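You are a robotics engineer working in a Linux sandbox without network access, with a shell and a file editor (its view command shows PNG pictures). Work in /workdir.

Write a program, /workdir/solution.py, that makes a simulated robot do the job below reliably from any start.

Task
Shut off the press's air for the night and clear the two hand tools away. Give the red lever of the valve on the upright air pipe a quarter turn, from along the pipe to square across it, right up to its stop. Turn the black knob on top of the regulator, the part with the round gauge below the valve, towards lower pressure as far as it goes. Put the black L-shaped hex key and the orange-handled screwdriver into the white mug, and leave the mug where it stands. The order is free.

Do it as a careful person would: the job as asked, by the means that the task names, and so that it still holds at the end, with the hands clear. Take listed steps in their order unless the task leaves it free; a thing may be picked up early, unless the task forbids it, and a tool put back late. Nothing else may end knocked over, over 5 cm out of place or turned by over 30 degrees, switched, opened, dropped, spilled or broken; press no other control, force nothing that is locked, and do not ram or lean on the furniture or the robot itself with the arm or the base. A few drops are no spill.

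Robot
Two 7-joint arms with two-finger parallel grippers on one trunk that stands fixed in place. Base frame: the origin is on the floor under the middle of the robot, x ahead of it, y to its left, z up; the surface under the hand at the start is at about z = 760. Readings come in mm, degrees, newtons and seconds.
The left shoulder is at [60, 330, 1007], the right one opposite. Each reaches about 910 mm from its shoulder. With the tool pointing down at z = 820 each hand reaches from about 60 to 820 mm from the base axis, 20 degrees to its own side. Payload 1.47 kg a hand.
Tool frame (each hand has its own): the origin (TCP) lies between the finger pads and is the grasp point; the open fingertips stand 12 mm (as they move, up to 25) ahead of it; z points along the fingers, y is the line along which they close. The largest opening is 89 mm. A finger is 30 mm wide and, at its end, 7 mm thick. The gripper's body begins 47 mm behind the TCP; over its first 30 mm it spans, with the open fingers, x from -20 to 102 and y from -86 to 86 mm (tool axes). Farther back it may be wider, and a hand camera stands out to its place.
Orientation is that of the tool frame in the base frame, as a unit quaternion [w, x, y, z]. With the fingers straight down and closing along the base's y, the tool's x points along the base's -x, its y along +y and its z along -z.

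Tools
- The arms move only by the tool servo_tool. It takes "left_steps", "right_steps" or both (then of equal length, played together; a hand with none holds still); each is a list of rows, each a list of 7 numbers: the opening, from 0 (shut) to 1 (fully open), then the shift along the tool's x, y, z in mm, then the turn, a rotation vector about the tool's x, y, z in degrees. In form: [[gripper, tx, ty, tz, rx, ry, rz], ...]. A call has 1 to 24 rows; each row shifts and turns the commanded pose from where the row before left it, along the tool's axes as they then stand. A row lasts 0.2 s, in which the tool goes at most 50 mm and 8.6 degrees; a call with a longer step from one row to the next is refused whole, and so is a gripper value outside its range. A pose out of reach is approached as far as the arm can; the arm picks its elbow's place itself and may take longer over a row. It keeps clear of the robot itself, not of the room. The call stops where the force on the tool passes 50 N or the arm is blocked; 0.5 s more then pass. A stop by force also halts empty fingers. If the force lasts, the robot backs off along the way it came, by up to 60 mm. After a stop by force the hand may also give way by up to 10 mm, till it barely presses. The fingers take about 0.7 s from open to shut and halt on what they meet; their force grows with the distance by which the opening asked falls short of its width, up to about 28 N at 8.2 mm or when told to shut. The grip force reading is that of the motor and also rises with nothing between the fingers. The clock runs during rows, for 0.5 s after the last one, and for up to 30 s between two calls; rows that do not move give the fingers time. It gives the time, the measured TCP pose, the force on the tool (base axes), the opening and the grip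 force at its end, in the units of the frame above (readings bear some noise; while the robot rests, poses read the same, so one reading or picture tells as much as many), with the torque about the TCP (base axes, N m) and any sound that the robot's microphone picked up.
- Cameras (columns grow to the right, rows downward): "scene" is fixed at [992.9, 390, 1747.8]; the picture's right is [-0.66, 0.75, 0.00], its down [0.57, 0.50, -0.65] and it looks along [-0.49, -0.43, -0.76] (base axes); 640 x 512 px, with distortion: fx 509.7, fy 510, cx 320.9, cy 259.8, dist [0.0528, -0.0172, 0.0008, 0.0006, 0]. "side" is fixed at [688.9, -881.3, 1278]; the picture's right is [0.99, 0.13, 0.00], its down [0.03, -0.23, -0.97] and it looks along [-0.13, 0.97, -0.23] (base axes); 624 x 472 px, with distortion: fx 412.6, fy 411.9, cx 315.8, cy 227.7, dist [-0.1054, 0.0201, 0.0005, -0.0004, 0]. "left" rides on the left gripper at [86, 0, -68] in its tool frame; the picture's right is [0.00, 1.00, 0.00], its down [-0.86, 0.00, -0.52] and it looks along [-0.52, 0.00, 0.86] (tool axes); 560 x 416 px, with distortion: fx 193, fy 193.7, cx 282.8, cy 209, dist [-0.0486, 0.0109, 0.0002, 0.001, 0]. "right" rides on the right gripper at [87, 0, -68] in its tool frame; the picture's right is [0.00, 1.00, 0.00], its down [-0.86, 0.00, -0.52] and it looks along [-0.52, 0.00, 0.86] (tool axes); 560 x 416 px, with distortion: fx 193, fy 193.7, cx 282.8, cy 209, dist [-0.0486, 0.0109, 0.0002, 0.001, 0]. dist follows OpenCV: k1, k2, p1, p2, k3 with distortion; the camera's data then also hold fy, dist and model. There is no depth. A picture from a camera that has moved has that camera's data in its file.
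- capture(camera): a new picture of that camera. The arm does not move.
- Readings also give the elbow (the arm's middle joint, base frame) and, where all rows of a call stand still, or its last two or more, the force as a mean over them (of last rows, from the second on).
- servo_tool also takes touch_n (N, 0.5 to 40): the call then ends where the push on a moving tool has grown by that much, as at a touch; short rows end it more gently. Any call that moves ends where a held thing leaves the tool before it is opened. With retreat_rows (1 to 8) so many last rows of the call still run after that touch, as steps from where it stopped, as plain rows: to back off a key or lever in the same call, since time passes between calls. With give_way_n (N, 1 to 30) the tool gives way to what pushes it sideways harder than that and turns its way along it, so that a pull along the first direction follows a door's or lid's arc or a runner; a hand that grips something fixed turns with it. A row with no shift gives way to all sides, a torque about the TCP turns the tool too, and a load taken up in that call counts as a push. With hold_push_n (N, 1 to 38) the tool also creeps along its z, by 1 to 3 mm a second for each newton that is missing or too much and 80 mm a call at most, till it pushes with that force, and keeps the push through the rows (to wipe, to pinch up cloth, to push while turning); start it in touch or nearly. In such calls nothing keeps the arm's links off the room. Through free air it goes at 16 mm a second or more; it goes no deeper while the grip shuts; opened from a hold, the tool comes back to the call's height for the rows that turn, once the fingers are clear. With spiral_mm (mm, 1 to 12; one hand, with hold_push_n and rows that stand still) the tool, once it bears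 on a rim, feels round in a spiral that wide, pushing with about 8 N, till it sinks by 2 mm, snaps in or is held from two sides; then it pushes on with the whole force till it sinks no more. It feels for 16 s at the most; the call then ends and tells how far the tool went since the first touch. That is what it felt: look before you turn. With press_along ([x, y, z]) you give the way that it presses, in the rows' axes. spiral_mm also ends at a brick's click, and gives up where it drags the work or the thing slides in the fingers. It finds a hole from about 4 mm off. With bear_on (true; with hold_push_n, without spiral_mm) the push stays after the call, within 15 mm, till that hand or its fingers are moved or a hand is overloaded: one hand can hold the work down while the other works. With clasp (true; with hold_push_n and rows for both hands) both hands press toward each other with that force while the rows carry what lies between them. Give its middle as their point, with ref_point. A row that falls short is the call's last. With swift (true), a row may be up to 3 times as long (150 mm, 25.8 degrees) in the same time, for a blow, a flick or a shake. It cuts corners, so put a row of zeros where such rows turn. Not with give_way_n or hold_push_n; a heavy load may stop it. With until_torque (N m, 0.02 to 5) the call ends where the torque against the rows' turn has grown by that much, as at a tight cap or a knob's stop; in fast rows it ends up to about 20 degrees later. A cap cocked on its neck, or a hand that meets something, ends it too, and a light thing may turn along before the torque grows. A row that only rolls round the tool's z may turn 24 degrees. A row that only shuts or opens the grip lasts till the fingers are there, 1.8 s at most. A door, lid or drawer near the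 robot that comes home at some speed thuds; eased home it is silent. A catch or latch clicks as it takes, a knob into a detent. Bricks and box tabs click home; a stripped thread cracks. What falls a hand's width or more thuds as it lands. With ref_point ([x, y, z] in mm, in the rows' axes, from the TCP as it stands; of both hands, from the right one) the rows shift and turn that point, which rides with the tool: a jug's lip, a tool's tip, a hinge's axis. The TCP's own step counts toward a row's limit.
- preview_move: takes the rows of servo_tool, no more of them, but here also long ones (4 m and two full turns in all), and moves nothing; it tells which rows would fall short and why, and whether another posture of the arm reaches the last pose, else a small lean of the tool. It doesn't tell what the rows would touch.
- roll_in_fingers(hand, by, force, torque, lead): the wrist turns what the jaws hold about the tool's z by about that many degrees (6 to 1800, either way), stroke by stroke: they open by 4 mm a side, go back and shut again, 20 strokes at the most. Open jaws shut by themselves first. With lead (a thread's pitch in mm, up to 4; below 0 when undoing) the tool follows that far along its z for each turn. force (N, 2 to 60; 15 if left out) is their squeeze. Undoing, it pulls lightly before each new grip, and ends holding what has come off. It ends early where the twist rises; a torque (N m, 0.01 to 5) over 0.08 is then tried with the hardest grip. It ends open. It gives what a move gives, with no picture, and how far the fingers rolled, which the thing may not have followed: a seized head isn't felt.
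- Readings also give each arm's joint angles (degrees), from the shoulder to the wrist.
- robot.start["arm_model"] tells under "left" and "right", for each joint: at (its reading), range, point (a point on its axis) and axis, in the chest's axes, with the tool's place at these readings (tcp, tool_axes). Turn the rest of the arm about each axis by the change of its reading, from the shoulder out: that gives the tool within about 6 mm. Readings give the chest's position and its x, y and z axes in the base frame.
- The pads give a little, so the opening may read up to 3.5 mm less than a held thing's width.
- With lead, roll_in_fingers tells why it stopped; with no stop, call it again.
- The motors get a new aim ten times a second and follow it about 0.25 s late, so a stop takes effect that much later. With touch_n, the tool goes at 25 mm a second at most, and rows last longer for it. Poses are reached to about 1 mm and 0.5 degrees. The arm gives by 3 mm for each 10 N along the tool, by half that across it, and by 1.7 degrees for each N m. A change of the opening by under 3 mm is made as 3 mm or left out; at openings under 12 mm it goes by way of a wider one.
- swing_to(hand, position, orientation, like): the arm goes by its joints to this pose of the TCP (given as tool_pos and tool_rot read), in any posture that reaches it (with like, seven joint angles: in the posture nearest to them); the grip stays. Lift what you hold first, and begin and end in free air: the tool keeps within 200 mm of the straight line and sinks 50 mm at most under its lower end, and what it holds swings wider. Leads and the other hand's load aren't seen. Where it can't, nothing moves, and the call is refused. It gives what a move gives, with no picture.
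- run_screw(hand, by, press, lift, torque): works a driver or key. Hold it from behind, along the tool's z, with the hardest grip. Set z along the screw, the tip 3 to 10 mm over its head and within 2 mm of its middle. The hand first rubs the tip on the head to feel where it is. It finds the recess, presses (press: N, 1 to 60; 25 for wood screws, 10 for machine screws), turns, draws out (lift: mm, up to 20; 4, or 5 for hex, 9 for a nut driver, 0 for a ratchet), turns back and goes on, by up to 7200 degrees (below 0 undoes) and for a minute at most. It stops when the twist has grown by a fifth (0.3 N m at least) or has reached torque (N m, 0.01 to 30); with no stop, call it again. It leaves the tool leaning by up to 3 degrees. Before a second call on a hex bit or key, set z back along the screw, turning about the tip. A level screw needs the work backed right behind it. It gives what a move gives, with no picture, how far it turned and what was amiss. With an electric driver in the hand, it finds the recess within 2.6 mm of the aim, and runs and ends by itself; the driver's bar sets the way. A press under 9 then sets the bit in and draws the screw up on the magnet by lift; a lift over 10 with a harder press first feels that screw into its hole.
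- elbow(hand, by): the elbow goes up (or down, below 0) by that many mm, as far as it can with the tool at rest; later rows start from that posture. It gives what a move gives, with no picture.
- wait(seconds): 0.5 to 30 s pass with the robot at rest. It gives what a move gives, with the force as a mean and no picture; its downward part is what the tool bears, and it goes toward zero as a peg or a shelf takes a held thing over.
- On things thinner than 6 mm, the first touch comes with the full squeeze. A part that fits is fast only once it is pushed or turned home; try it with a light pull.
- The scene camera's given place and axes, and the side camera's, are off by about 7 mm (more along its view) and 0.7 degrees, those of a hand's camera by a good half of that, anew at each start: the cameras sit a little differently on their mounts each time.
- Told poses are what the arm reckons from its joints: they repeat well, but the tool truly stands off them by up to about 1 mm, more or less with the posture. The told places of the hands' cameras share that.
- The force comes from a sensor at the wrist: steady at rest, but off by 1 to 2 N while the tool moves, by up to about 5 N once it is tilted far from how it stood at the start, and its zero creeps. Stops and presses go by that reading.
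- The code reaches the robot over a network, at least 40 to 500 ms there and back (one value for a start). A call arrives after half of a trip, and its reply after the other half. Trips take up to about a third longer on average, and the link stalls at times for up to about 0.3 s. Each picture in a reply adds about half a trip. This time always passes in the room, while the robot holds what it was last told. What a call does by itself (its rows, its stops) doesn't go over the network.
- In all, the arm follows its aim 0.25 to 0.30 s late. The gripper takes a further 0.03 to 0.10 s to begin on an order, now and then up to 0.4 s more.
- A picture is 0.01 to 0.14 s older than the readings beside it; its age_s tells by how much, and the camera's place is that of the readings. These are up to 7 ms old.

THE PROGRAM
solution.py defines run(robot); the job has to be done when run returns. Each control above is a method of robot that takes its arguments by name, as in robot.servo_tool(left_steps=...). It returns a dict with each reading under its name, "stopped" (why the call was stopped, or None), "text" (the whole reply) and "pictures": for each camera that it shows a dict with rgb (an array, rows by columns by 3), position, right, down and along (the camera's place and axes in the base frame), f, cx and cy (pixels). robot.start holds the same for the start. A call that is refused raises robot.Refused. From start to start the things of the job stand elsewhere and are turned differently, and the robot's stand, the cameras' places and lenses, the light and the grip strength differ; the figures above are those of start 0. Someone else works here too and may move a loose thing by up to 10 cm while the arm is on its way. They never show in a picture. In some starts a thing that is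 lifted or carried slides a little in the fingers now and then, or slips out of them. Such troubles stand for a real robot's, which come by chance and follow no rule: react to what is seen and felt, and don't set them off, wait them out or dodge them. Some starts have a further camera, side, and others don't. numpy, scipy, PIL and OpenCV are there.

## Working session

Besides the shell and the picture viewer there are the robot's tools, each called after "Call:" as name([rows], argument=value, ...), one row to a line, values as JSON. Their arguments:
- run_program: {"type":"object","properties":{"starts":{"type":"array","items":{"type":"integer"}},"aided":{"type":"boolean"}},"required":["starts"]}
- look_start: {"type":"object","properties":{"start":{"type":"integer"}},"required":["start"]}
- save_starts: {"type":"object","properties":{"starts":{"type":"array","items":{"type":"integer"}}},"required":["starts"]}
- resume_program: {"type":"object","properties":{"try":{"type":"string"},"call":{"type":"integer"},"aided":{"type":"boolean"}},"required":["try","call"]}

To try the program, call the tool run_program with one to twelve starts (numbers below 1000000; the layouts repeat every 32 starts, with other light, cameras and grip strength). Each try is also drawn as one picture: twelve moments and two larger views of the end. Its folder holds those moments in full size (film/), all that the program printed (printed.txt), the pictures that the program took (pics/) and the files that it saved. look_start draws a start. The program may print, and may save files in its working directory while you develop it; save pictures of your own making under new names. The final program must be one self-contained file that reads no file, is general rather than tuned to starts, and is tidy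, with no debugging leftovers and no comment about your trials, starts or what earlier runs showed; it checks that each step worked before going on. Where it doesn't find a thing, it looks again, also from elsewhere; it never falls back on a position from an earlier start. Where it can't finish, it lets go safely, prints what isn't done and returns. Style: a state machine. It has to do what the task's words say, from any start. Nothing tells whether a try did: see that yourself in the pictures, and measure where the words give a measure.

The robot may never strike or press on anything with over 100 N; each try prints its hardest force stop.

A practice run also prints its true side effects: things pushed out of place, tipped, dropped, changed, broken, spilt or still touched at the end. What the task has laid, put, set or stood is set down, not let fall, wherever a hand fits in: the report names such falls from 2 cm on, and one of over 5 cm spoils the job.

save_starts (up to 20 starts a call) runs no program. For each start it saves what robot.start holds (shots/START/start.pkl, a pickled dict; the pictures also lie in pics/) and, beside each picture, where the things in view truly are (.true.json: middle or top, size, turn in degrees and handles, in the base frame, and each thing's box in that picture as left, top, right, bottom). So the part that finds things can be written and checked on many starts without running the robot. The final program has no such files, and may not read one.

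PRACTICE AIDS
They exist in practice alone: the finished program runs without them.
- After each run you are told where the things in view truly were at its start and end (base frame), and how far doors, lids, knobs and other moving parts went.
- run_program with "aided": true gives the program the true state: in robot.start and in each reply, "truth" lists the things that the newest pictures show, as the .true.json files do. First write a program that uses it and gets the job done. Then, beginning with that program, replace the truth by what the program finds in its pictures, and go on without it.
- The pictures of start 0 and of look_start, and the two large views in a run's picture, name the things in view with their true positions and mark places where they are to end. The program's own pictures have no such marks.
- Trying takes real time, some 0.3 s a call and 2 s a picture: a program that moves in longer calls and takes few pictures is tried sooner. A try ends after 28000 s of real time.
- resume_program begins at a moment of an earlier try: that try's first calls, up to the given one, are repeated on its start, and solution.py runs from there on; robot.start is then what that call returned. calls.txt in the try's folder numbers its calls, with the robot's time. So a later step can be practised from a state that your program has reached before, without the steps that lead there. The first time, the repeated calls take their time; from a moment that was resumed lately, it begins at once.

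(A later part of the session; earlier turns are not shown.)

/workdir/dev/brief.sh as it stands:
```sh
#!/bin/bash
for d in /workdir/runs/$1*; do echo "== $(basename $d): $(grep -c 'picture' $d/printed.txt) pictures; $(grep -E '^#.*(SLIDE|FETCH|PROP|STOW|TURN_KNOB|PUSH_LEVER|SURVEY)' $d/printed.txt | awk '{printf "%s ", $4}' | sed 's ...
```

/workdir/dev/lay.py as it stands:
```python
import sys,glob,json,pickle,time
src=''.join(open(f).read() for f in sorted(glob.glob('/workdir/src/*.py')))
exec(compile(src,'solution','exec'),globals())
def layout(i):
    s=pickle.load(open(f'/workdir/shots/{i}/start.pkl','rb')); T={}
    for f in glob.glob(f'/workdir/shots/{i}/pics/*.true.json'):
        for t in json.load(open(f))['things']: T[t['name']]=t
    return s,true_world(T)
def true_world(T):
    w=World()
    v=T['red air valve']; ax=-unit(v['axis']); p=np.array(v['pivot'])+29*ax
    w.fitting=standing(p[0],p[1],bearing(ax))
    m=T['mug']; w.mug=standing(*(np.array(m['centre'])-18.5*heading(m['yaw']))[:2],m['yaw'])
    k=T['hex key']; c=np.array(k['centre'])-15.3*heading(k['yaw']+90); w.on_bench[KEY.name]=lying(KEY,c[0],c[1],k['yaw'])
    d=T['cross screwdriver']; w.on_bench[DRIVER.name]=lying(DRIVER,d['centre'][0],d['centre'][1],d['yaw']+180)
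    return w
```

Call:
run_program(starts=[200,201,202,203,204,205,206,207,208,209,210,211], aided=true)

```text
start 200: the program ran to its end; ended at 345 s after 179 calls; force stops 0; side effects: none; picture: runs/025_start200/film.png
truly, at the start (base frame, mm): red air valve middle [871.0, 200.0, 1179.0], turned to 0.0 degrees (shut 90.0, open 0.0); pressure knob middle [900.0, 105.0, 971.0], turned to 200.0 degrees (shut 0.0, open 320.0); hex key middle [599.0, 146.0, 762.0], turned -106.0 degrees; mug middle [336.0, 241.0, 807.0], turned 85.0 degrees; cross screwdriver middle [480.0, -130.0, 775.0], turned 41.0 degrees
truly, at the end (base frame, mm): red air valve middle [871.0, 254.0, 1125.0], turned to 90.0 degrees (shut 90.0, open 0.0); pressure knob middle [900.0, 105.0, 971.0], turned to -0.0 degrees (shut 0.0, open 320.0); hex key middle [355.0, 231.0, 813.0], turned -131.0 degrees; mug middle [336.0, 241.0, 807.0], turned 85.0 degrees; cross screwdriver middle [339.0, 252.0, 859.0], turned 71.0 degrees
truly, parts that move: red air valve turns from 90 (shut) to 0 (open) degrees: 0 at the start, 0 to 90 on the way, 90 at the end; pressure knob turns from 0 (shut) to 320 (open) degrees: 200 at the start, -0 to 200 on the way, -0 at the end; gauge needle turns from 0 (shut) to 270 (open) degrees: 135 at the start, 1.1 to 135 on the way, 1.1 at the end

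start 201: the program ran to its end; ended at 305 s after 174 calls; force stops 0; side effects: none; picture: runs/025_start201/film.png
truly, at the start (base frame, mm): red air valve middle [821.0, 50.0, 1179.0], turned to 0.0 degrees (shut 90.0, open 0.0); pressure knob middle [850.0, -45.0, 971.0], turned to 200.0 degrees (shut 0.0, open 320.0); hex key middle [505.0, -280.0, 762.0], turned -51.0 degrees; mug middle [301.0, -140.0, 807.0], turned -96.0 degrees; cross screwdriver middle [405.0, -403.0, 775.0], turned 91.0 degrees
truly, at the end (base frame, mm): red air valve middle [821.0, 104.0, 1125.0], turned to 90.0 degrees (shut 90.0, open 0.0); pressure knob middle [850.0, -45.0, 971.0], turned to 0.4 degrees (shut 0.0, open 320.0); hex key middle [288.0, -114.0, 813.0], turned -38.0 degrees; mug middle [301.0, -140.0, 807.0], turned -95.0 degrees; cross screwdriver middle [280.0, -138.0, 859.0], turned -150.0 degrees
truly, parts that move: red air valve turns from 90 (shut) to 0 (open) degrees: 0 at the start, 0 to 90 on the way, 90 at the end; pressure knob turns from 0 (shut) to 320 (open) degrees: 200 at the start, -0 to 200 on the way, 0.4 at the end; gauge needle turns from 0 (shut) to 270 (open) degrees: 1.1 at the start, 1.1 to 1.1 on the way, 1.1 at the end

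start 202: the program ran to its end; ended at 359 s after 187 calls; force stops 0; side effects: none; picture: runs/025_start202/film.png
truly, at the start (base frame, mm): red air valve middle [757.0, 474.0, 1179.0], turned to 0.0 degrees (shut 90.0, open 0.0); pressure knob middle [845.0, 428.0, 971.0], turned to 200.0 degrees (shut 0.0, open 320.0); hex key middle [647.0, 149.0, 762.0], turned 115.0 degrees; mug middle [316.0, 147.0, 807.0], turned -103.0 degrees; cross screwdriver middle [470.0, 186.0, 775.0], turned -53.0 degrees
truly, at the end (base frame, mm): red air valve middle [719.0, 513.0, 1125.0], turned to 90.0 degrees (shut 90.0, open 0.0); pressure knob middle [845.0, 428.0, 971.0], turned to -0.0 degrees (shut 0.0, open 320.0); hex key middle [319.0, 175.0, 808.0], turned -135.0 degrees; mug middle [316.0, 147.0, 807.0], turned -103.0 degrees; cross screwdriver middle [308.0, 178.0, 868.0], turned 60.0 degrees
truly, parts that move: red air valve turns from 90 (shut) to 0 (open) degrees: 0 at the start, 0 to 90 on the way, 90 at the end; pressure knob turns from 0 (shut) to 320 (open) degrees: 200 at the start, -0 to 200.1 on the way, -0 at the end; gauge needle turns from 0 (shut) to 270 (open) degrees: 135 at the start, 1.1 to 135 on the way, 1.1 at the end

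start 203: the program ran to its end; ended at 567 s after 350 calls; force stops 0; side effects: none; picture: runs/025_start203/film.png
truly, at the start (base frame, mm): red air valve middle [821.0, 250.0, 1179.0], turned to 0.0 degrees (shut 90.0, open 0.0); pressure knob middle [850.0, 155.0, 971.0], turned to 200.0 degrees (shut 0.0, open 320.0); hex key middle [689.0, -53.0, 762.0], turned -167.0 degrees; mug middle [271.0, 169.0, 807.0], turned -135.0 degrees; cross screwdriver middle [806.0, 12.0, 775.0], turned 105.0 degrees
truly, at the end (base frame, mm): red air valve middle [821.0, 304.0, 1125.0], turned to 90.0 degrees (shut 90.0, open 0.0); pressure knob middle [850.0, 155.0, 971.0], turned to -0.0 degrees (shut 0.0, open 320.0); hex key middle [272.0, 176.0, 815.0], turned 23.0 degrees; mug middle [271.0, 169.0, 807.0], turned -135.0 degrees; cross screwdriver middle [808.0, 13.0, 775.0], turned 82.0 degrees
truly, parts that move: red air valve turns from 90 (shut) to 0 (open) degrees: 0 at the start, 0 to 90 on the way, 90 at the end; pressure knob turns from 0 (shut) to 320 (open) degrees: 200 at the start, -0 to 200 on the way, -0 at the end; gauge needle turns from 0 (shut) to 270 (open) degrees: 1.1 at the start, 1.1 to 1.1 on the way, 1.1 at the end

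start 204: the program ran to its end; ended at 323 s after 179 calls; force stops 0; side effects: none; picture: runs/025_start204/film.png
truly, at the start (base frame, mm): red air valve middle [821.0, 250.0, 1179.0], turned to 0.0 degrees (shut 90.0, open 0.0); pressure knob middle [850.0, 155.0, 971.0], turned to 200.0 degrees (shut 0.0, open 320.0); hex key middle [752.0, 36.0, 762.0], turned -174.0 degrees; mug middle [283.0, 291.0, 807.0], turned 164.0 degrees; cross screwdriver middle [449.0, -124.0, 775.0], turned -1.0 degrees
truly, at the end (base frame, mm): red air valve middle [821.0, 304.0, 1125.0], turned to 90.0 degrees (shut 90.0, open 0.0); pressure knob middle [850.0, 155.0, 971.0], turned to -0.0 degrees (shut 0.0, open 320.0); hex key middle [315.0, 302.0, 813.0], turned -100.0 degrees; mug middle [283.0, 291.0, 807.0], turned 164.0 degrees; cross screwdriver middle [301.0, 267.0, 868.0], turned -43.0 degrees
truly, parts that move: red air valve turns from 90 (shut) to 0 (open) degrees: 0 at the start, 0 to 90 on the way, 90 at the end; pressure knob turns from 0 (shut) to 320 (open) degrees: 200 at the start, -0 to 200.9 on the way, -0 at the end; gauge needle turns from 0 (shut) to 270 (open) degrees: 1.1 at the start, 1.1 to 1.1 on the way, 1.1 at the end

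start 205: the program ran to its end; ended at 356 s after 181 calls; force stops 0; side effects: none; picture: runs/025_start205/film.png
truly, at the start (base frame, mm): red air valve middle [821.0, 50.0, 1179.0], turned to 0.0 degrees (shut 90.0, open 0.0); pressure knob middle [850.0, -45.0, 971.0], turned to 200.0 degrees (shut 0.0, open 320.0); hex key middle [661.0, -28.0, 762.0], turned 156.0 degrees; mug middle [315.0, -184.0, 807.0], turned -108.0 degrees; cross screwdriver middle [499.0, -1.0, 775.0], turned 84.0 degrees
truly, at the end (base frame, mm): red air valve middle [821.0, 104.0, 1125.0], turned to 90.0 degrees (shut 90.0, open 0.0); pressure knob middle [850.0, -45.0, 971.0], turned to -0.0 degrees (shut 0.0, open 320.0); hex key middle [300.0, -171.0, 814.0], turned 41.0 degrees; mug middle [315.0, -184.0, 807.0], turned -108.0 degrees; cross screwdriver middle [301.0, -154.0, 862.0], turned 156.0 degrees
truly, parts that move: red air valve turns from 90 (shut) to 0 (open) degrees: 0 at the start, 0 to 90 on the way, 90 at the end; pressure knob turns from 0 (shut) to 320 (open) degrees: 200 at the start, -0 to 200 on the way, -0 at the end; gauge needle turns from 0 (shut) to 270 (open) degrees: 1.1 at the start, 1.1 to 1.1 on the way, 1.1 at the end

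start 206: the program ran to its end; ended at 307 s after 170 calls; force stops 0; side effects: none; picture: runs/025_start206/film.png
truly, at the start (base frame, mm): red air valve middle [821.0, 50.0, 1179.0], turned to 0.0 degrees (shut 90.0, open 0.0); pressure knob middle [850.0, -45.0, 971.0], turned to 200.0 degrees (shut 0.0, open 320.0); hex key middle [614.0, -150.0, 762.0], turned 155.0 degrees; mug middle [441.0, 80.0, 807.0], turned -172.0 degrees; cross screwdriver middle [275.0, -130.0, 775.0], turned -57.0 degrees
truly, at the end (base frame, mm): red air valve middle [821.0, 104.0, 1125.0], turned to 90.0 degrees (shut 90.0, open 0.0); pressure knob middle [850.0, -45.0, 971.0], turned to -0.0 degrees (shut 0.0, open 320.0); hex key middle [436.0, 71.0, 813.0], turned 49.0 degrees; mug middle [441.0, 79.0, 807.0], turned -173.0 degrees; cross screwdriver middle [456.0, 59.0, 864.0], turned -114.0 degrees
truly, parts that move: red air valve turns from 90 (shut) to 0 (open) degrees: 0 at the start, 0 to 90 on the way, 90 at the end; pressure knob turns from 0 (shut) to 320 (open) degrees: 200 at the start, -0 to 200 on the way, -0 at the end; gauge needle turns from 0 (shut) to 270 (open) degrees: 135 at the start, 1.1 to 135 on the way, 1.1 at the end

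start 207: the program ran to its end; ended at 303 s after 168 calls; force stops 0; side effects: none; picture: runs/025_start207/film.png
truly, at the start (base frame, mm): red air valve middle [821.0, 100.0, 1179.0], turned to 0.0 degrees (shut 90.0, open 0.0); pressure knob middle [850.0, 5.0, 971.0], turned to 200.0 degrees (shut 0.0, open 320.0); hex key middle [755.0, 48.0, 762.0], turned 132.0 degrees; mug middle [248.0, 25.0, 807.0], turned -90.0 degrees; cross screwdriver middle [478.0, -95.0, 775.0], turned 112.0 degrees
truly, at the end (base frame, mm): red air valve middle [821.0, 154.0, 1125.0], turned to 90.0 degrees (shut 90.0, open 0.0); pressure knob middle [850.0, 5.0, 971.0], turned to 0.0 degrees (shut 0.0, open 320.0); hex key middle [251.0, 51.0, 808.0], turned -173.0 degrees; mug middle [248.0, 25.0, 807.0], turned -88.0 degrees; cross screwdriver middle [236.0, 73.0, 878.0], turned 91.0 degrees
truly, parts that move: red air valve turns from 90 (shut) to 0 (open) degrees: 0 at the start, 0 to 90 on the way, 90 at the end; pressure knob turns from 0 (shut) to 320 (open) degrees: 200 at the start, -0 to 200 on the way, 0 at the end; gauge needle turns from 0 (shut) to 270 (open) degrees: 135 at the start, 1.1 to 135 on the way, 1.1 at the end

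start 208: the program ran to its end; ended at 440 s after 215 calls; force stops 0; side effects: none; picture: runs/025_start208/film.png
truly, at the start (base frame, mm): red air valve middle [821.0, 250.0, 1179.0], turned to 0.0 degrees (shut 90.0, open 0.0); pressure knob middle [850.0, 155.0, 971.0], turned to 200.0 degrees (shut 0.0, open 320.0); hex key middle [681.0, -51.0, 762.0], turned 22.0 degrees; mug middle [335.0, 306.0, 807.0], turned 39.0 degrees; cross screwdriver middle [496.0, 209.0, 775.0], turned 115.0 degrees
truly, at the end (base frame, mm): red air valve middle [821.0, 304.0, 1125.0], turned to 90.0 degrees (shut 90.0, open 0.0); pressure knob middle [850.0, 155.0, 971.0], turned to -0.0 degrees (shut 0.0, open 320.0); hex key middle [317.0, 274.0, 814.0], turned 119.0 degrees; mug middle [335.0, 306.0, 807.0], turned 39.0 degrees; cross screwdriver middle [316.0, 272.0, 865.0], turned -98.0 degrees
truly, parts that move: red air valve turns from 90 (shut) to 0 (open) degrees: 0 at the start, 0 to 90 on the way, 90 at the end; pressure knob turns from 0 (shut) to 320 (open) degrees: 200 at the start, -0 to 200.2 on the way, -0 at the end; gauge needle turns from 0 (shut) to 270 (open) degrees: 135 at the start, 1.1 to 135 on the way, 1.1 at the end

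start 209: the program ran to its end; ended at 312 s after 184 calls; force stops 0; side effects: none; picture: runs/025_start209/film.png
truly, at the start (base frame, mm): red air valve middle [871.0, 300.0, 1179.0], turned to 0.0 degrees (shut 90.0, open 0.0); pressure knob middle [900.0, 205.0, 971.0], turned to 200.0 degrees (shut 0.0, open 320.0); hex key middle [901.0, 136.0, 762.0], turned -141.0 degrees; mug middle [467.0, 247.0, 807.0], turned 17.0 degrees; cross screwdriver middle [629.0, 216.0, 775.0], turned -53.0 degrees
truly, at the end (base frame, mm): red air valve middle [871.0, 354.0, 1125.0], turned to 90.0 degrees (shut 90.0, open 0.0); pressure knob middle [900.0, 205.0, 971.0], turned to -0.0 degrees (shut 0.0, open 320.0); hex key middle [451.0, 265.0, 813.0], turned -67.0 degrees; mug middle [467.0, 247.0, 807.0], turned 17.0 degrees; cross screwdriver middle [466.0, 241.0, 868.0], turned 58.0 degrees
truly, parts that move: red air valve turns from 90 (shut) to 0 (open) degrees: 0 at the start, 0 to 90 on the way, 90 at the end; pressure knob turns from 0 (shut) to 320 (open) degrees: 200 at the start, -0 to 200.1 on the way, -0 at the end; gauge needle turns from 0 (shut) to 270 (open) degrees: 135 at the start, 1.1 to 135 on the way, 1.1 at the end

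start 210: the program ran to its end; ended at 313 s after 172 calls; force stops 0; side effects: none; picture: runs/025_start210/film.png
truly, at the start (base frame, mm): red air valve middle [871.0, 100.0, 1179.0], turned to 0.0 degrees (shut 90.0, open 0.0); pressure knob middle [900.0, 5.0, 971.0], turned to 200.0 degrees (shut 0.0, open 320.0); hex key middle [768.0, -167.0, 762.0], turned 30.0 degrees; mug middle [323.0, 70.0, 807.0], turned 37.0 degrees; cross screwdriver middle [421.0, -137.0, 775.0], turned 29.0 degrees
truly, at the end (base frame, mm): red air valve middle [871.0, 154.0, 1125.0], turned to 90.0 degrees (shut 90.0, open 0.0); pressure knob middle [900.0, 5.0, 971.0], turned to -0.0 degrees (shut 0.0, open 320.0); hex key middle [294.0, 62.0, 815.0], turned -7.0 degrees; mug middle [323.0, 70.0, 807.0], turned 37.0 degrees; cross screwdriver middle [298.0, 80.0, 862.0], turned 122.0 degrees
truly, parts that move: red air valve turns from 90 (shut) to 0 (open) degrees: 0 at the start, 0 to 90 on the way, 90 at the end; pressure knob turns from 0 (shut) to 320 (open) degrees: 200 at the start, -0 to 200 on the way, -0 at the end; gauge needle turns from 0 (shut) to 270 (open) degrees: 135 at the start, 1.1 to 135 on the way, 1.1 at the end

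start 211: the program ran to its end; ended at 285 s after 155 calls; force stops 0; side effects: none; picture: runs/025_start211/film.png
truly, at the start (base frame, mm): red air valve middle [821.0, 50.0, 1179.0], turned to 0.0 degrees (shut 90.0, open 0.0); pressure knob middle [850.0, -45.0, 971.0], turned to 200.0 degrees (shut 0.0, open 320.0); hex key middle [520.0, 87.0, 762.0], turned 127.0 degrees; mug middle [337.0, -12.0, 807.0], turned 92.0 degrees; cross screwdriver middle [348.0, -307.0, 775.0], turned 96.0 degrees
truly, at the end (base frame, mm): red air valve middle [821.0, 104.0, 1125.0], turned to 90.0 degrees (shut 90.0, open 0.0); pressure knob middle [850.0, -45.0, 971.0], turned to 0.0 degrees (shut 0.0, open 320.0); hex key middle [342.0, -33.0, 810.0], turned 161.0 degrees; mug middle [337.0, -12.0, 807.0], turned 92.0 degrees; cross screwdriver middle [315.0, -30.0, 865.0], turned -170.0 degrees
truly, parts that move: red air valve turns from 90 (shut) to 0 (open) degrees: 0 at the start, 0 to 90 on the way, 90 at the end; pressure knob turns from 0 (shut) to 320 (open) degrees: 200 at the start, -0 to 200 on the way, 0 at the end; gauge needle turns from 0 (shut) to 270 (open) degrees: 1.1 at the start, 1.1 to 1.1 on the way, 1.1 at the end
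```

```bash
cd /workdir && dev/brief.sh 025; grep -h bared_bench runs/025*/printed.txt | awk '{print $2}' | sort | uniq -c
```

```text
== 025_start200: 18 pictures; ? K V p ST ST ? ST 
     REFUSED swing_to it found no way there; nothing moved
Setback in 'stow': the screwdriver slipped out of the fingers.
== 025_start201: 18 pictures; ? K V p ST ST ? ST 
Setback in 'stow': the screwdriver slipped out of the fingers.
== 025_start202: 20 pictures; ? K V p ? p ? p ST ST 
     REFUSED swing_to it found no way there; nothing moved
Setback in 'prop': the hex key slipped out of the fingers.
Setback in 'prop': the hex key slipped out of the fingers.
== 025_start203: 65 pictures; ? K V f ? f f ? f f ? f f ? ST ? ? ? ? ? 
     REFUSED swing_to it found no way there; nothing moved
Setback in 'locate': the left arm found no way to swing.
Setback in 'fetch': the fingers did not close on the screwdriver.
Setback in 'fetch': the fingers did not close on the screwdriver.
Setback in 'fetch': the screwdriver slipped out of the fingers.
Setback in 'fetch': the fingers did not close on the screwdriver.
Not done: the screwdriver is not in the mug.
== 025_start204: 18 pictures; ? K V f p ST ST 
== 025_start205: 18 pictures; ? K V p ? p ST ST 
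     REFUSED swing_to it found no way there; nothing moved
Setback in 'prop': the hex key slipped out of the fingers.
== 025_start206: 16 pictures; ? K V p ST ST 
     REFUSED swing_to it found no way there; nothing moved
== 025_start207: 19 pictures; ? K V f p ST ST 
     REFUSED swing_to it found no way there; nothing moved
== 025_start208: 23 pictures; ? K V f f f p ST ST 
     REFUSED swing_to it found no way there; nothing moved
== 025_start209: 21 pictures; ? K V f ? p ST ST 
     REFUSED swing_to it found no way there; nothing moved
Setback in 'fetch': the hex key slipped out of the fingers.
== 025_start210: 20 pictures; ? K V f p ST ST 
     REFUSED swing_to it found no way there; nothing moved
== 025_start211: 16 pictures; ? K V p ST ST 
     REFUSED swing_to it found no way there; nothing moved
      2 [0.01]
      3 [0.02]
      3 [0.03]
      1 [0.04]
      1 [0.07]
     13 [0.0]
```

```bash
cd /workdir && grep -v "TURN_KNOB\|find_pointer\|camera_offset" runs/025_start203/printed.txt | awk '/PUSH_LEVER/{p=1} p' | cut -c1-170 | sed -n 18,230p
```

```text
     #97 t=172 l n1 [715.7, 360.3, 1148.8] F [1.1, 0.0, 0.6] w 88.9   
   picture 10 left
#98 t=172 cpu=11 CHOOSE 
#98 t=172 cpu=12 APPROACH hex key fetch screwdriver left n7 cost 7.9
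   picture 11 left
   find screwdriver 0.70 [807.  13. 284.]
   noted screwdriver [806.9  12.9 -75.6  -4.2] err [ 0.9  0.9 -0.6  0. ]
   find hex key 0.32 [795.  66. 286.]
#103 t=180 cpu=13 FETCH hex key fetch screwdriver left n7 cost 7.0
     #104 t=183 l n1 [753.6, 78.3, 855.1] F [0.0, -0.2, 0.1] w 23.5   
     #105 t=184 l n2 [765.3, 83.7, 823.3] F [-0.2, -0.5, 0.2] w 23.5   
     #106 t=186 l n1 [777.4, 87.7, 794.2] F [0.1, -0.3, 0.5] w 23.5   
     #107 t=187 l n3 [777.0, 87.2, 790.3] F [0.3, -0.2, 0.8] w 23.5  stopped in row 3 (left hand): the force on the tool changed by as much as w 
     #108 t=188 l n1 [776.8, 87.1, 791.0] F [-0.3, -0.2, 2.1] w 0.0   
Setback in 'fetch': the fingers did not close on the screwdriver.
#108 t=188 cpu=13 RECOVER 
     #109 t=189 l n1 [777.1, 87.7, 790.2] F [0.0, 0.2, 1.0] w 24.0   
        true cross screwdriver [810.0, 13.0, 775.0] 100.0 22
     #110 t=191 l n4 [747.8, 81.1, 864.9] F [0.1, -0.3, 0.3] w 24.0   
#110 t=191 cpu=13 SURVEY 
   picture 12 right
   find mug 0.87 [286. 180.   0.]
   noted mug [ 286.   180.1 -135.    -0. ] err [ 2. -2.  0.  0.]
   orange_in_mug [0.0]
   streak_in_mug [82, 0.05999999865889549]
   find screwdriver 0.24 [643.  41.  98.]
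   picture 13 right
   find screwdriver 0.63 [812.  11. 280.]
   picture 14 right
   find screwdriver 0.48 [814.  -1. 283.]
   picture 15 right
   find screwdriver 0.35 [812.   3. 281.]
   picture 16 right
   find screwdriver 0.24 [610.  51.  63.]
   picture 17 right
   find screwdriver 0.56 [814.   9. 281.]
   picture 18 left
   find screwdriver 0.72 [810.  11. 280.]
   noted screwdriver [809.6  11.1 -80.1  -4.2] err [-0.4 -1.9 -0.1  0. ]
   find hex key 0.89 [692. -44. 193.]
   find hex key 0.98 [686. -40. 193.]
   find hex key 0.93 [685. -40. 193.]
   find hex key 0.93 [685. -40. 193.]
   find hex key 0.88 [690. -43. 193.]
   find hex key 0.87 [688. -42. 193.]
   find hex key 0.88 [685. -40. 193.]
   noted hex key [ 686.   -39.9 -167.3   -0. ] err [ 0.5 -1.8 -0.3  0. ]
#132 t=222 cpu=20 CHOOSE 
#132 t=222 cpu=21 APPROACH hex key fetch hex key right n7 cost 3.7
   picture 19 right
   find screwdriver 0.75 [814.  13. 279.]
   noted screwdriver [813.6  12.5 -81.1  -4.2] err [ 3.6 -0.5 -1.1  0. ]
   find hex key 0.98 [687. -39. 193.]
   noted hex key [ 687.   -39.1 -167.4   -0. ] err [ 1.5 -1.  -0.4  0. ]
#137 t=234 cpu=22 FETCH hex key fetch hex key right n7 cost 3.3
     #138 t=237 r n1 [646.4, -70.7, 854.5] F [-0.1, -0.1, -0.1] w 24.0   
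     #139 t=239 r n2 [648.1, -70.5, 820.6] F [-0.3, -0.1, -0.6] w 24.0   
     #140 t=240 r n1 [648.1, -70.3, 788.9] F [0.1, 0.1, -0.2] w 24.0   
     #141 t=242 r n3 [648.2, -70.5, 785.5] F [-0.2, -0.2, 0.4] w 23.5  stopped in row 3 (right hand): the force on the tool changed by as much as  
     #142 t=243 r n2 [648.6, -70.4, 785.4] F [-2.8, -1.3, 6.4] w 24.0   
     #143 t=244 r n1 [648.3, -69.3, 785.1] F [-2.2, -0.3, 7.8] w 5.5   
     #144 t=248 r n16 [471.2, -33.5, 785.0] F [-0.2, 0.0, 0.0] w 5.5   
        true hex key [513.0, -16.0, 763.0] -167.0 0
     #145 t=249 r n1 [471.3, -33.3, 785.4] F [0.3, 0.0, 0.6] w 12.8   
     #146 t=250 r n3 [470.4, -33.1, 874.1] F [0.2, -0.3, -0.1] w 12.8   
     #147 t=251 r n1 [471.0, -33.0, 874.8] F [0.0, -0.1, -0.2] w 88.9   
   picture 20 right
   find screwdriver 0.20 [821.  12. 272.]
   find hex key 0.96 [511.  -2. 193.]
   noted hex key [ 510.6   -1.8 -167.    -0. ] err [ 1.1 -0.7  0.   0. ]
#148 t=251 cpu=23 CHOOSE 
#148 t=251 cpu=24 APPROACH hex key fetch screwdriver left n7 cost 7.4
   picture 21 left
   find screwdriver 0.67 [810.  13. 280.]
   noted screwdriver [809.7  13.4 -79.6  -4.2] err [-0.3  0.4  0.4  0. ]
   find hex key 0.10 [647.  78. 275.]
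#154 t=262 cpu=24 FETCH hex key fetch screwdriver left n7 cost 6.7
     #155 t=264 l n1 [765.7, 86.0, 855.6] F [0.1, -0.3, 0.2] w 23.5   
     #156 t=265 l n2 [774.6, 87.6, 827.7] F [0.7, -0.9, 2.5] w 23.5   
     #157 t=266 l n1 [772.4, 88.6, 820.3] F [0.0, -0.3, 0.5] w 23.5   
     #158 t=268 l n1 [783.9, 90.3, 790.7] F [0.2, -0.5, 0.4] w 23.5   
     #159 t=269 l n3 [783.9, 90.4, 790.4] F [-0.1, -0.1, 0.7] w 23.5  stopped in row 3 (left hand): the force on the tool changed by as much as w 
     #160 t=270 l n1 [783.8, 90.4, 791.0] F [-0.6, 0.0, 2.1] w 0.0   
Setback in 'fetch': the fingers did not close on the screwdriver.
#160 t=270 cpu=24 RECOVER 
     #161 t=271 l n1 [783.9, 90.6, 790.2] F [0.6, 0.2, 1.1] w 23.5   
     #162 t=272 l n4 [754.3, 85.3, 863.9] F [0.4, -0.5, 0.2] w 24.0   
#162 t=272 cpu=24 SURVEY 
   picture 22 right
   find mug 0.87 [286. 180.   0.]
   noted mug [ 286.1  180.  -135.    -0. ] err [ 2.  -2.1  0.   0. ]
   orange_in_mug [0.0]
   streak_in_mug [352, 0.05000000074505806]
   find screwdriver 0.21 [249. 158.  56.]
   picture 23 right
   find screwdriver 0.17 [668. 135. 231.]
   picture 24 left
   find screwdriver 0.43 [811.   3. 278.]
   picture 25 left
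   find screwdriver 0.22 [651.  41. 111.]
   picture 26 left
   find screwdriver 0.78 [812.  10. 276.]
   noted screwdriver [812.4  10.2 -83.7  -4.2] err [ 1.4 -2.8 -0.7  0. ]
   find hex key 0.74 [514.  -5. 192.]
   find hex key 0.95 [510.  -3. 193.]
   find hex key 0.32 [802.  67. 278.]
   find hex key 0.73 [511.  -2. 193.]
   find hex key 0.77 [511.  -1. 193.]
   noted hex key [ 510.2   -3.  -167.    -0. ] err [ 0.6 -1.9  0.   0. ]
#183 t=305 cpu=29 CHOOSE 
#183 t=305 cpu=31 APPROACH hex key fetch hex key left n7 cost 2.0
   picture 27 left
   find screwdriver 0.00 [811.  10. 278.]
   find hex key 0.88 [510.  -1. 193.]
   noted hex key [ 510.    -1.3 -167.    -0. ] err [ 0.4 -0.2 -0.   0. ]
#185 t=312 cpu=32 FETCH hex key fetch hex key left n7 cost 2.0
     #186 t=315 l n1 [489.8, -7.3, 855.3] F [0.4, -0.2, -0.3] w 24.0   
     #187 t=316 l n2 [514.5, 0.1, 821.1] F [0.3, -0.1, -0.4] w 24.0   
     #188 t=318 l n1 [514.4, 0.0, 789.2] F [0.4, -0.3, -0.1] w 24.0   
     #189 t=319 l n3 [514.7, -0.7, 785.5] F [0.1, 0.1, 0.5] w 24.0  stopped in row 3 (left hand): the force on the tool changed by as much as w 
     #190 t=320 l n2 [514.7, -0.8, 785.4] F [-2.4, 0.4, 6.7] w 24.0   
     #191 t=321 l n1 [516.0, -0.2, 785.4] F [-1.4, 1.9, 8.8] w 5.9   
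     #192 t=324 l n11 [548.9, 105.4, 785.4] F [0.3, -0.5, -0.3] w 5.9   
        true hex key [546.0, 89.0, 763.0] -167.0 0
     #193 t=325 l n1 [549.2, 105.2, 785.5] F [0.2, 0.8, 2.2] w 13.2   
     #194 t=327 l n3 [549.6, 105.2, 873.6] F [0.5, -0.2, -0.3] w 12.8   
     #195 t=328 l n1 [549.6, 105.2, 873.5] F [0.4, -0.3, -0.3] w 88.4   
   picture 28 left
   find screwdriver 0.00 [811.  10. 278.]
   find hex key 0.92 [543. 104. 193.]
   noted hex key [ 542.7  103.6 -167.5   -0. ] err [ 0.2 -0.3 -0.5  0. ]
#196 t=328 cpu=33 CHOOSE 
#196 t=328 cpu=34 APPROACH hex key fetch screwdriver left n7 cost 9.3
   picture 29 left
   find screwdriver 0.75 [810.  13. 277.]
   noted screwdriver [809.7  13.2 -83.3  -4.2] err [-1.3  0.2 -0.3  0. ]
   find hex key 0.12 [646. 117.  91.]
#199 t=333 cpu=35 FETCH hex key fetch screwdriver left n7 cost 8.6
     #200 t=336 l n1 [767.5, 85.4, 854.8] F [0.0, -0.3, -0.1] w 24.4   
     #201 t=337 l n2 [777.3, 89.8, 820.8] F [-0.3, -0.9, -0.9] w 24.4   
     #202 t=338 l n1 [779.3, 89.8, 826.4] F [0.3, -0.3, 0.0] w 24.4   
     #203 t=340 l n1 [791.6, 90.9, 797.2] F [0.4, -0.1, 0.2] w 24.4   
     #204 t=341 l n3 [791.5, 90.8, 790.2] F [-0.9, 0.0, 2.8] w 24.4   
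     #205 t=343 l n1 [791.5, 90.9, 789.1] F [0.1, -0.4, 0.2] w 5.9   
     #206 t=345 l n16 [756.0, 99.5, 793.2] F [0.1, -0.4, 0.1] w 0.0  stopped in row 5 (left hand): the held thing left the tool; the commanded p 
Setback in 'fetch': the screwdriver slipped out of the fingers.
#206 t=345 cpu=35 RECOVER 
     #207 t=346 l n1 [756.1, 99.2, 793.4] F [0.3, -0.5, 0.1] w 24.0   
     #208 t=348 l n5 [726.0, 96.2, 866.8] F [0.3, -0.1, -0.1] w 24.0   
#208 t=348 cpu=35 SURVEY 
   picture 30 right
   find mug 0.86 [285. 181.   0.]
   noted mug [ 285.1  181.  -135.    -0. ] err [ 1.  -1.1  0.   0. ]
   orange_in_mug [0.0]
   streak_in_mug [142, 0.07000000029802322]
   find screwdriver 0.20 [607.  47.  63.]
   picture 31 right
   find screwdriver 0.74 [814.  10. 273.]
   noted screwdriver [813.8   9.7 -87.3  -4.2] err [ 4.8 -3.3 -1.3  0. ]
   find hex key 0.86 [547. 103. 192.]
   find hex key 0.97 [544. 102. 193.]
   noted hex key [ 543.9  102.2 -167.4   -0. ] err [ 1.4 -1.7 -0.4  0. ]
#215 t=358 cpu=37 CHOOSE 
#215 t=358 cpu=39 APPROACH hex key fetch hex key left n7 cost 2.4
   picture 32 left
   find screwdriver 0.00 [813.   9. 274.]
   find hex key 0.92 [544. 105. 192.]
   noted hex key [ 544.2  104.8 -167.7   -0. ] err [ 1.7  0.9 -0.7  0. ]
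#221 t=371 cpu=40 FETCH hex key fetch hex key left n7 cost 2.0
     #222 t=374 l n1 [504.7, 71.0, 855.3] F [0.4, -0.1, -0.2] w 23.5   
     #223 t=375 l n2 [504.6, 73.7, 820.2] F [0.4, -0.2, -0.2] w 23.5   
     #224 t=376 l n1 [504.9, 74.0, 788.9] F [0.2, -0.3, 0.0] w 23.5   
     #225 t=378 l n3 [505.1, 73.7, 785.7] F [0.0, 0.3, 0.4] w 23.5  stopped in row 3 (left hand): the force on the tool changed by as much as w 
     #226 t=379 l n2 [505.5, 73.7, 785.6] F [-1.6, 1.4, 7.3] w 23.5   
     #227 t=380 l n1 [505.6, 73.1, 785.0] F [-0.3, 0.0, 5.6] w 5.5   
     #228 t=382 l n11 [538.5, 178.3, 785.3] F [0.2, -0.7, 0.7] w 5.5   
        true hex key [580.0, 193.0, 763.0] -168.0 0
     #229 t=383 l n1 [538.8, 178.5, 785.7] F [-0.2, -0.3, 2.3] w 12.8   
     #230 t=385 l n3 [537.8, 179.1, 874.5] F [0.3, -0.2, 0.1] w 12.8   
     #231 t=386 l n1 [538.2, 178.8, 875.0] F [0.3, -0.4, -0.1] w 88.9   
   picture 33 left
   find screwdriver 0.00 [813.   9. 274.]
   find hex key 0.94 [578. 209. 191.]
   noted hex key [ 578.3  209.5 -168.5   -0. ] err [ 1.5  0.6 -0.5  0. ]
#232 t=386 cpu=41 CHOOSE 
#232 t=386 cpu=42 APPROACH hex key fetch screwdriver left n7 cost 8.1
   picture 34 left
   find screwdriver 0.80 [809.  14. 274.]
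   noted screwdriver [808.7  14.1 -85.8  -4.2] err [-0.3  1.1  0.2  0. ]
   find hex key 0.11 [646.  94. 274.]
#235 t=391 cpu=43 FETCH hex key fetch screwdriver left n7 cost 8.9
     #236 t=393 l n1 [773.3, 87.5, 855.5] F [0.2, -0.3, 0.3] w 23.5   
     #237 t=394 l n2 [782.5, 90.6, 828.5] F [0.5, -0.4, 2.2] w 23.5   
     #238 t=395 l n1 [779.0, 93.1, 819.2] F [0.2, -0.3, 0.2] w 23.5   
     #239 t=397 l n1 [789.6, 94.2, 790.4] F [0.0, -0.1, 0.9] w 23.5  stopped in row 1 (left hand): the force on the tool changed by as much as w 
     #240 t=398 l n2 [792.8, 92.6, 790.2] F [1.1, -0.2, 1.7] w 23.5  stopped in row 2 (left hand): the force on the tool changed by as much as w 
     #241 t=400 l n1 [791.7, 94.0, 790.2] F [-1.2, 0.4, 3.2] w 0.0   
Setback in 'fetch': the fingers did not close on the screwdriver.
#241 t=400 cpu=43 RECOVER 
     #242 t=400 l n1 [791.9, 94.2, 789.1] F [0.2, 0.1, 2.7] w 24.0   
     #243 t=402 l n4 [760.9, 92.7, 862.0] F [0.3, -0.4, 0.3] w 24.0   
#243 t=402 cpu=43 SURVEY 
   picture 35 right
   find mug 0.81 [286. 181.   0.]
   noted mug [ 285.9  180.5 -135.    -0. ] err [ 1.8 -1.6  0.   0. ]
   orange_in_mug [0.0]
   streak_in_mug [150, 0.07000000029802322]
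   find screwdriver 0.23 [ 678. -118.  338.]
   picture 36 left
   find screwdriver 0.71 [810.  12. 261.]
   noted screwdriver [809.7  11.6 -99.2  -4.2] err [ 1.7 -1.4 -1.2  0. ]
   find hex key 0.75 [581. 207. 192.]
   find hex key 0.95 [577. 209. 192.]
```

View /workdir/runs/025_start203/film.png

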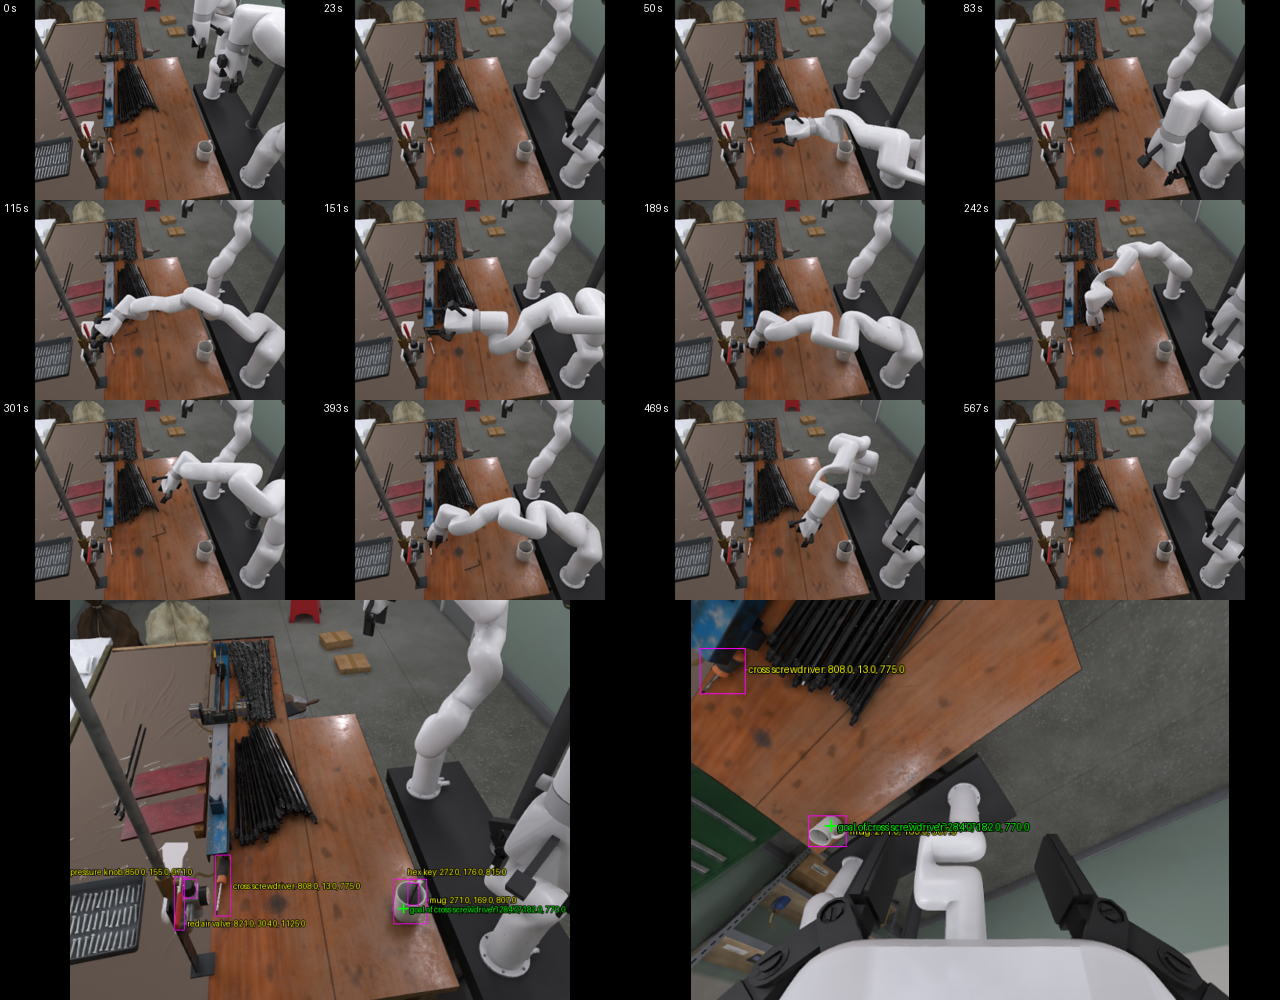

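```bash
cd /workdir && for d in runs/*_start11 runs/*_start107; do echo == $d; grep -E "^#.*(FETCH|SLIDE|PROP|STOW)|Setback|true cross" $d/printed.txt | cut -c1-150 | head -30; done; cat dev/sim.py
```

```text
== runs/007_start11
== runs/012_start11
== runs/013_start11
== runs/022_start107
        true cross screwdriver [806.0, 12.0, 775.0] 105.0 0
Setback in 'locate': the right arm found no way to swing.
Setback in 'approach': the screwdriver is not where it was.
Setback in 'approach': the screwdriver is not where it was.
#170 t=347 cpu=38 SLIDE hex key slide screwdriver left n7 cost 7.1
        true cross screwdriver [592.0, 166.0, 775.0] 104.0 1
#201 t=415 cpu=47 SLIDE hex key slide hex key left n9 cost 5.3
#218 t=459 cpu=53 STOW hex key stow hex key left n6 cost 3.4
#240 t=513 cpu=61 STOW screwdriver stow screwdriver left n6 cost 5.6
        true cross screwdriver [593.0, 165.0, 895.0] 104.0 0
        true cross screwdriver [328.0, 157.0, 960.0] -178.0 69
        true cross screwdriver [268.0, 156.0, 976.0] -119.0 79
        true cross screwdriver [280.0, 178.0, 879.0] -117.0 79
        true cross screwdriver [269.0, 164.0, 864.0] -127.0 66
== runs/023_start107
        true cross screwdriver [806.0, 12.0, 775.0] 105.0 0
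#100 t=203 cpu=13 FETCH hex key fetch screwdriver left n7 cost 6.8
        true cross screwdriver [594.0, 165.0, 775.0] 104.0 0
#114 t=235 cpu=17 PROP hex key prop hex key left n9 cost 5.0
Setback in 'prop': the hex key slipped out of the fingers.
#140 t=298 cpu=22 STOW hex key stow hex key left n6 cost 3.6
#160 t=349 cpu=30 STOW screwdriver stow screwdriver left n6 cost 5.2
        true cross screwdriver [595.0, 166.0, 895.0] 104.0 1
        true cross screwdriver [253.0, 170.0, 975.0] -159.0 78
        true cross screwdriver [279.0, 179.0, 873.0] -157.0 78
        true cross screwdriver [261.0, 176.0, 862.0] -156.0 63
"""Play the planner's steps without the robot: sim.py fixed|random first last"""
from lay import *
mode=sys.argv[1]; ids=range(int(sys.argv[2]),int(sys.argv[3])) if len(sys.argv)==4 else [int(a) for a in sys.argv[3:]]
def scatter(w,rng):
    w.on_bench.clear()
    for tool in (DRIVER,KEY):
        while True:
            p=out_of(w.fitting,(rng.uniform(-600,-30),rng.uniform(-420,110),0))
            pose=lying(tool,p[0],p[1],rng.uniform(0,360),tool is KEY and rng.random()<0.3); b=load_of(tool,pose); q=into(w.fitting,b[:,:3])
            if q[:,0].min()>-625 and q[:,1].max()<145 and q[:,0].max()<20 and min((d(b[:,:3])-b[:,3]).min() for n,d in w.obstacles() if n!='bench')>8: break
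        w.on_bench[tool.name]=pose
for i in ids:
    s,w0=layout(i%32)
    class R: start=s
    job=Job(R); w=job.world; w.fitting,w.mug,w.lever=w0.fitting,w0.mug,90; w.on_bench.update(w0.on_bench); job.turned={'knob','valve'}
    if mode=='random': scatter(w,np.random.default_rng(i))
    pos=lambda n: f'({w.on_bench[n][0][0]:.0f},{w.on_bench[n][0][1]:.0f})'
    line=f'{i:3d} pipe {w.fitting[0][:2].round()} mug {w.mug[0][:2].round()} k{pos(KEY.name)} d{pos(DRIVER.name)}:'; t=time.time(); n=0
    job.TRIES={KEY.name:8,DRIVER.name:5}
    while True:
        nxt=job.choose()
        if nxt==job.finish: break
        if nxt==job.survey: line+=' STUCK'; continue
        st=job.step; o=st.route.option; n+=1
        if st.state==job.stow:
            h=heading(bearing(o.poses[4][1][:,2])); w.in_mug[st.part.name]=(4*h,33*h+88*Z); del w.on_bench[st.part.name]
            line+=f' {"FLAT" if st.part is KEY else "stow"}-{st.route.hand[0]}'
        else:
            w.on_bench[st.part.name]=o.detail
            if st.state==job.fetch: job.fetched[st.part.name]+=1
            line+=f' prop-{st.route.hand[0]}' if len(o.poses)==9 else f' f{st.part.name[0]}-{st.route.hand[0]}{pos(st.part.name)}'
    print(line,f'n={n}',f'{time.time()-t:.0f}s','FAILED' if job.open_goals() else '',flush=True)
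```

```bash
cd /workdir && grep -E "FETCH .* screwdriver" -A9 runs/02[2-5]*/printed.txt | grep -E "FETCH|w (0\.0|[3-9]\.[0-9]) |Setback" | cut -c6-200
```

```text
023_start107/printed.txt:#100 t=203 cpu=13 FETCH hex key fetch screwdriver left n7 cost 6.8
023_start107/printed.txt-     #106 t=216 l n1 [782.7, 83.3, 787.8] F [-1.0, 0.2, 6.5] w 6.0  
023_start107/printed.txt-     #107 t=222 l n22 [571.6, 236.2, 788.6] F [-0.1, 0.3, 0.6] w 6.0  
023_start112/printed.txt:#96 t=146 cpu=11 FETCH hex key fetch screwdriver left n7 cost 1.3
023_start112/printed.txt-     #102 t=155 l n1 [485.2, 235.6, 784.7] F [-0.8, 0.2, 1.0] w 6.0 stopped in row 1 (left hand): the force on the tool passed its limit at 50  
023_start112/printed.txt-     #103 t=158 l n11 [518.9, 130.9, 784.7] F [0.2, 0.4, 0.0] w 6.0  
023_start112/printed.txt:#130 t=210 cpu=26 FETCH hex key fetch screwdriver left n7 cost 0.7
023_start112/printed.txt-     #136 t=219 l n1 [516.5, 129.7, 784.4] F [-2.1, 0.4, 8.4] w 6.0  
023_start112/printed.txt-     #137 t=222 l n11 [428.2, 65.0, 784.6] F [1.0, 0.8, 2.2] w 6.0  
023_start116/printed.txt:#101 t=187 cpu=13 FETCH hex key fetch screwdriver left n7 cost 5.2
023_start116/printed.txt-     #107 t=198 l n1 [494.3, -84.0, 784.3] F [-0.9, 1.0, 6.7] w 6.1  
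023_start116/printed.txt-     #108 t=202 l n16 [548.9, 86.9, 784.6] F [0.1, -0.1, 0.2] w 6.1  
023_start117/printed.txt:#143 t=254 cpu=28 FETCH hex key fetch screwdriver right n7 cost 3.7
023_start117/printed.txt-     #149 t=263 r n1 [504.1, -295.6, 785.7] F [0.3, -1.3, 5.8] w 5.9  
023_start117/printed.txt-     #150 t=266 r n11 [576.1, -212.4, 785.6] F [-0.1, -0.7, 0.3] w 5.9  
023_start118/printed.txt:#104 t=209 cpu=24 FETCH hex key fetch screwdriver right n7 cost 5.2
023_start118/printed.txt-     #110 t=221 r n1 [741.6, -144.4, 789.4] F [-0.1, 0.1, 5.7] w 6.1  
023_start118/printed.txt-     #111 t=224 r n11 [651.0, -209.1, 789.5] F [0.8, 0.0, -0.2] w 6.1  
023_start119/printed.txt:#238 t=473 cpu=54 FETCH screwdriver fetch screwdriver right n7 cost 2.4
023_start119/printed.txt-     #244 t=483 r n1 [683.0, -125.3, 787.0] F [-0.3, -1.0, 5.3] w 6.1  
023_start119/printed.txt-     #245 t=487 r n16 [505.5, -162.3, 787.3] F [0.0, -0.2, 1.3] w 6.1  
024_start121/printed.txt:#103 t=193 cpu=11 FETCH hex key fetch screwdriver right n7 cost 5.1
024_start121/printed.txt-Setback in 'fetch': the fingers met something on their way in.
024_start121/printed.txt:#134 t=252 cpu=17 FETCH hex key fetch screwdriver right n7 cost 7.0
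024_start121/printed.txt-     #139 t=262 r n1 [832.7, -167.9, 789.6] F [-1.4, 1.0, -0.5] w 6.0   
024_start121/printed.txt-     #140 t=266 r n16 [655.3, -204.1, 789.8] F [-1.5, 0.6, 1.2] w 6.5   
024_start122/printed.txt:#93 t=153 cpu=11 FETCH hex key fetch screwdriver left n7 cost 6.6
024_start122/printed.txt-     #98 t=163 l n1 [820.0, -8.9, 788.9] F [0.9, 0.9, 0.8] w 6.4   
024_start122/printed.txt-     #99 t=168 l n22 [609.9, 145.8, 789.0] F [0.2, 1.3, 1.9] w 6.4   
024_start128/printed.txt:#148 t=295 cpu=46 FETCH hex key fetch screwdriver right n7 cost 1.1
024_start128/printed.txt-     #153 t=304 r n1 [597.4, -118.6, 786.2] F [0.4, -0.4, 0.6] w 5.9   
024_start128/printed.txt-     #154 t=307 r n11 [542.1, -212.8, 786.0] F [0.3, 0.5, 0.7] w 5.9   
024_start129/printed.txt:#103 t=188 cpu=12 FETCH hex key fetch screwdriver right n7 cost 3.7
024_start129/printed.txt-     #108 t=198 r n1 [701.4, -222.1, 787.7] F [0.2, 0.1, 0.0] w 6.3   
024_start129/printed.txt-     #109 t=200 r n11 [594.4, -198.5, 787.4] F [1.1, 0.0, 1.1] w 5.9   
025_start203/printed.txt:#103 t=180 cpu=13 FETCH hex key fetch screwdriver left n7 cost 7.0
025_start203/printed.txt-     #108 t=188 l n1 [776.8, 87.1, 791.0] F [-0.3, -0.2, 2.1] w 0.0   
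025_start203/printed.txt-Setback in 'fetch': the fingers did not close on the screwdriver.
025_start203/printed.txt:#154 t=262 cpu=24 FETCH hex key fetch screwdriver left n7 cost 6.7
025_start203/printed.txt-     #160 t=270 l n1 [783.8, 90.4, 791.0] F [-0.6, 0.0, 2.1] w 0.0   
025_start203/printed.txt-Setback in 'fetch': the fingers did not close on the screwdriver.
025_start203/printed.txt:#199 t=333 cpu=35 FETCH hex key fetch screwdriver left n7 cost 8.6
025_start203/printed.txt-     #205 t=343 l n1 [791.5, 90.9, 789.1] F [0.1, -0.4, 0.2] w 5.9   
025_start203/printed.txt-     #206 t=345 l n16 [756.0, 99.5, 793.2] F [0.1, -0.4, 0.1] w 0.0  stopped in row 5 (left hand): the held thing left the tool; the commanded p 
025_start203/printed.txt-Setback in 'fetch': the screwdriver slipped out of the fingers.
025_start203/printed.txt:#235 t=391 cpu=43 FETCH hex key fetch screwdriver left n7 cost 8.9
025_start203/printed.txt-     #241 t=400 l n1 [791.7, 94.0, 790.2] F [-1.2, 0.4, 3.2] w 0.0   
025_start203/printed.txt-Setback in 'fetch': the fingers did not close on the screwdriver.
025_start208/printed.txt:#100 t=190 cpu=11 FETCH hex key fetch screwdriver left n7 cost 1.5
025_start208/printed.txt-     #105 t=199 l n1 [486.7, 234.4, 785.7] F [1.0, 0.4, 0.6] w 6.1   
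025_start208/printed.txt-     #106 t=202 l n11 [521.5, 129.5, 785.6] F [0.4, -0.1, 0.2] w 6.1   
025_start208/printed.txt:#135 t=266 cpu=31 FETCH hex key fetch screwdriver left n7 cost 0.8
025_start208/printed.txt-     #140 t=276 l n1 [518.5, 132.2, 785.8] F [0.6, 0.5, 0.3] w 6.1   
025_start208/printed.txt-     #141 t=279 l n11 [430.1, 66.4, 785.3] F [0.3, 0.6, 0.7] w 6.1   
```

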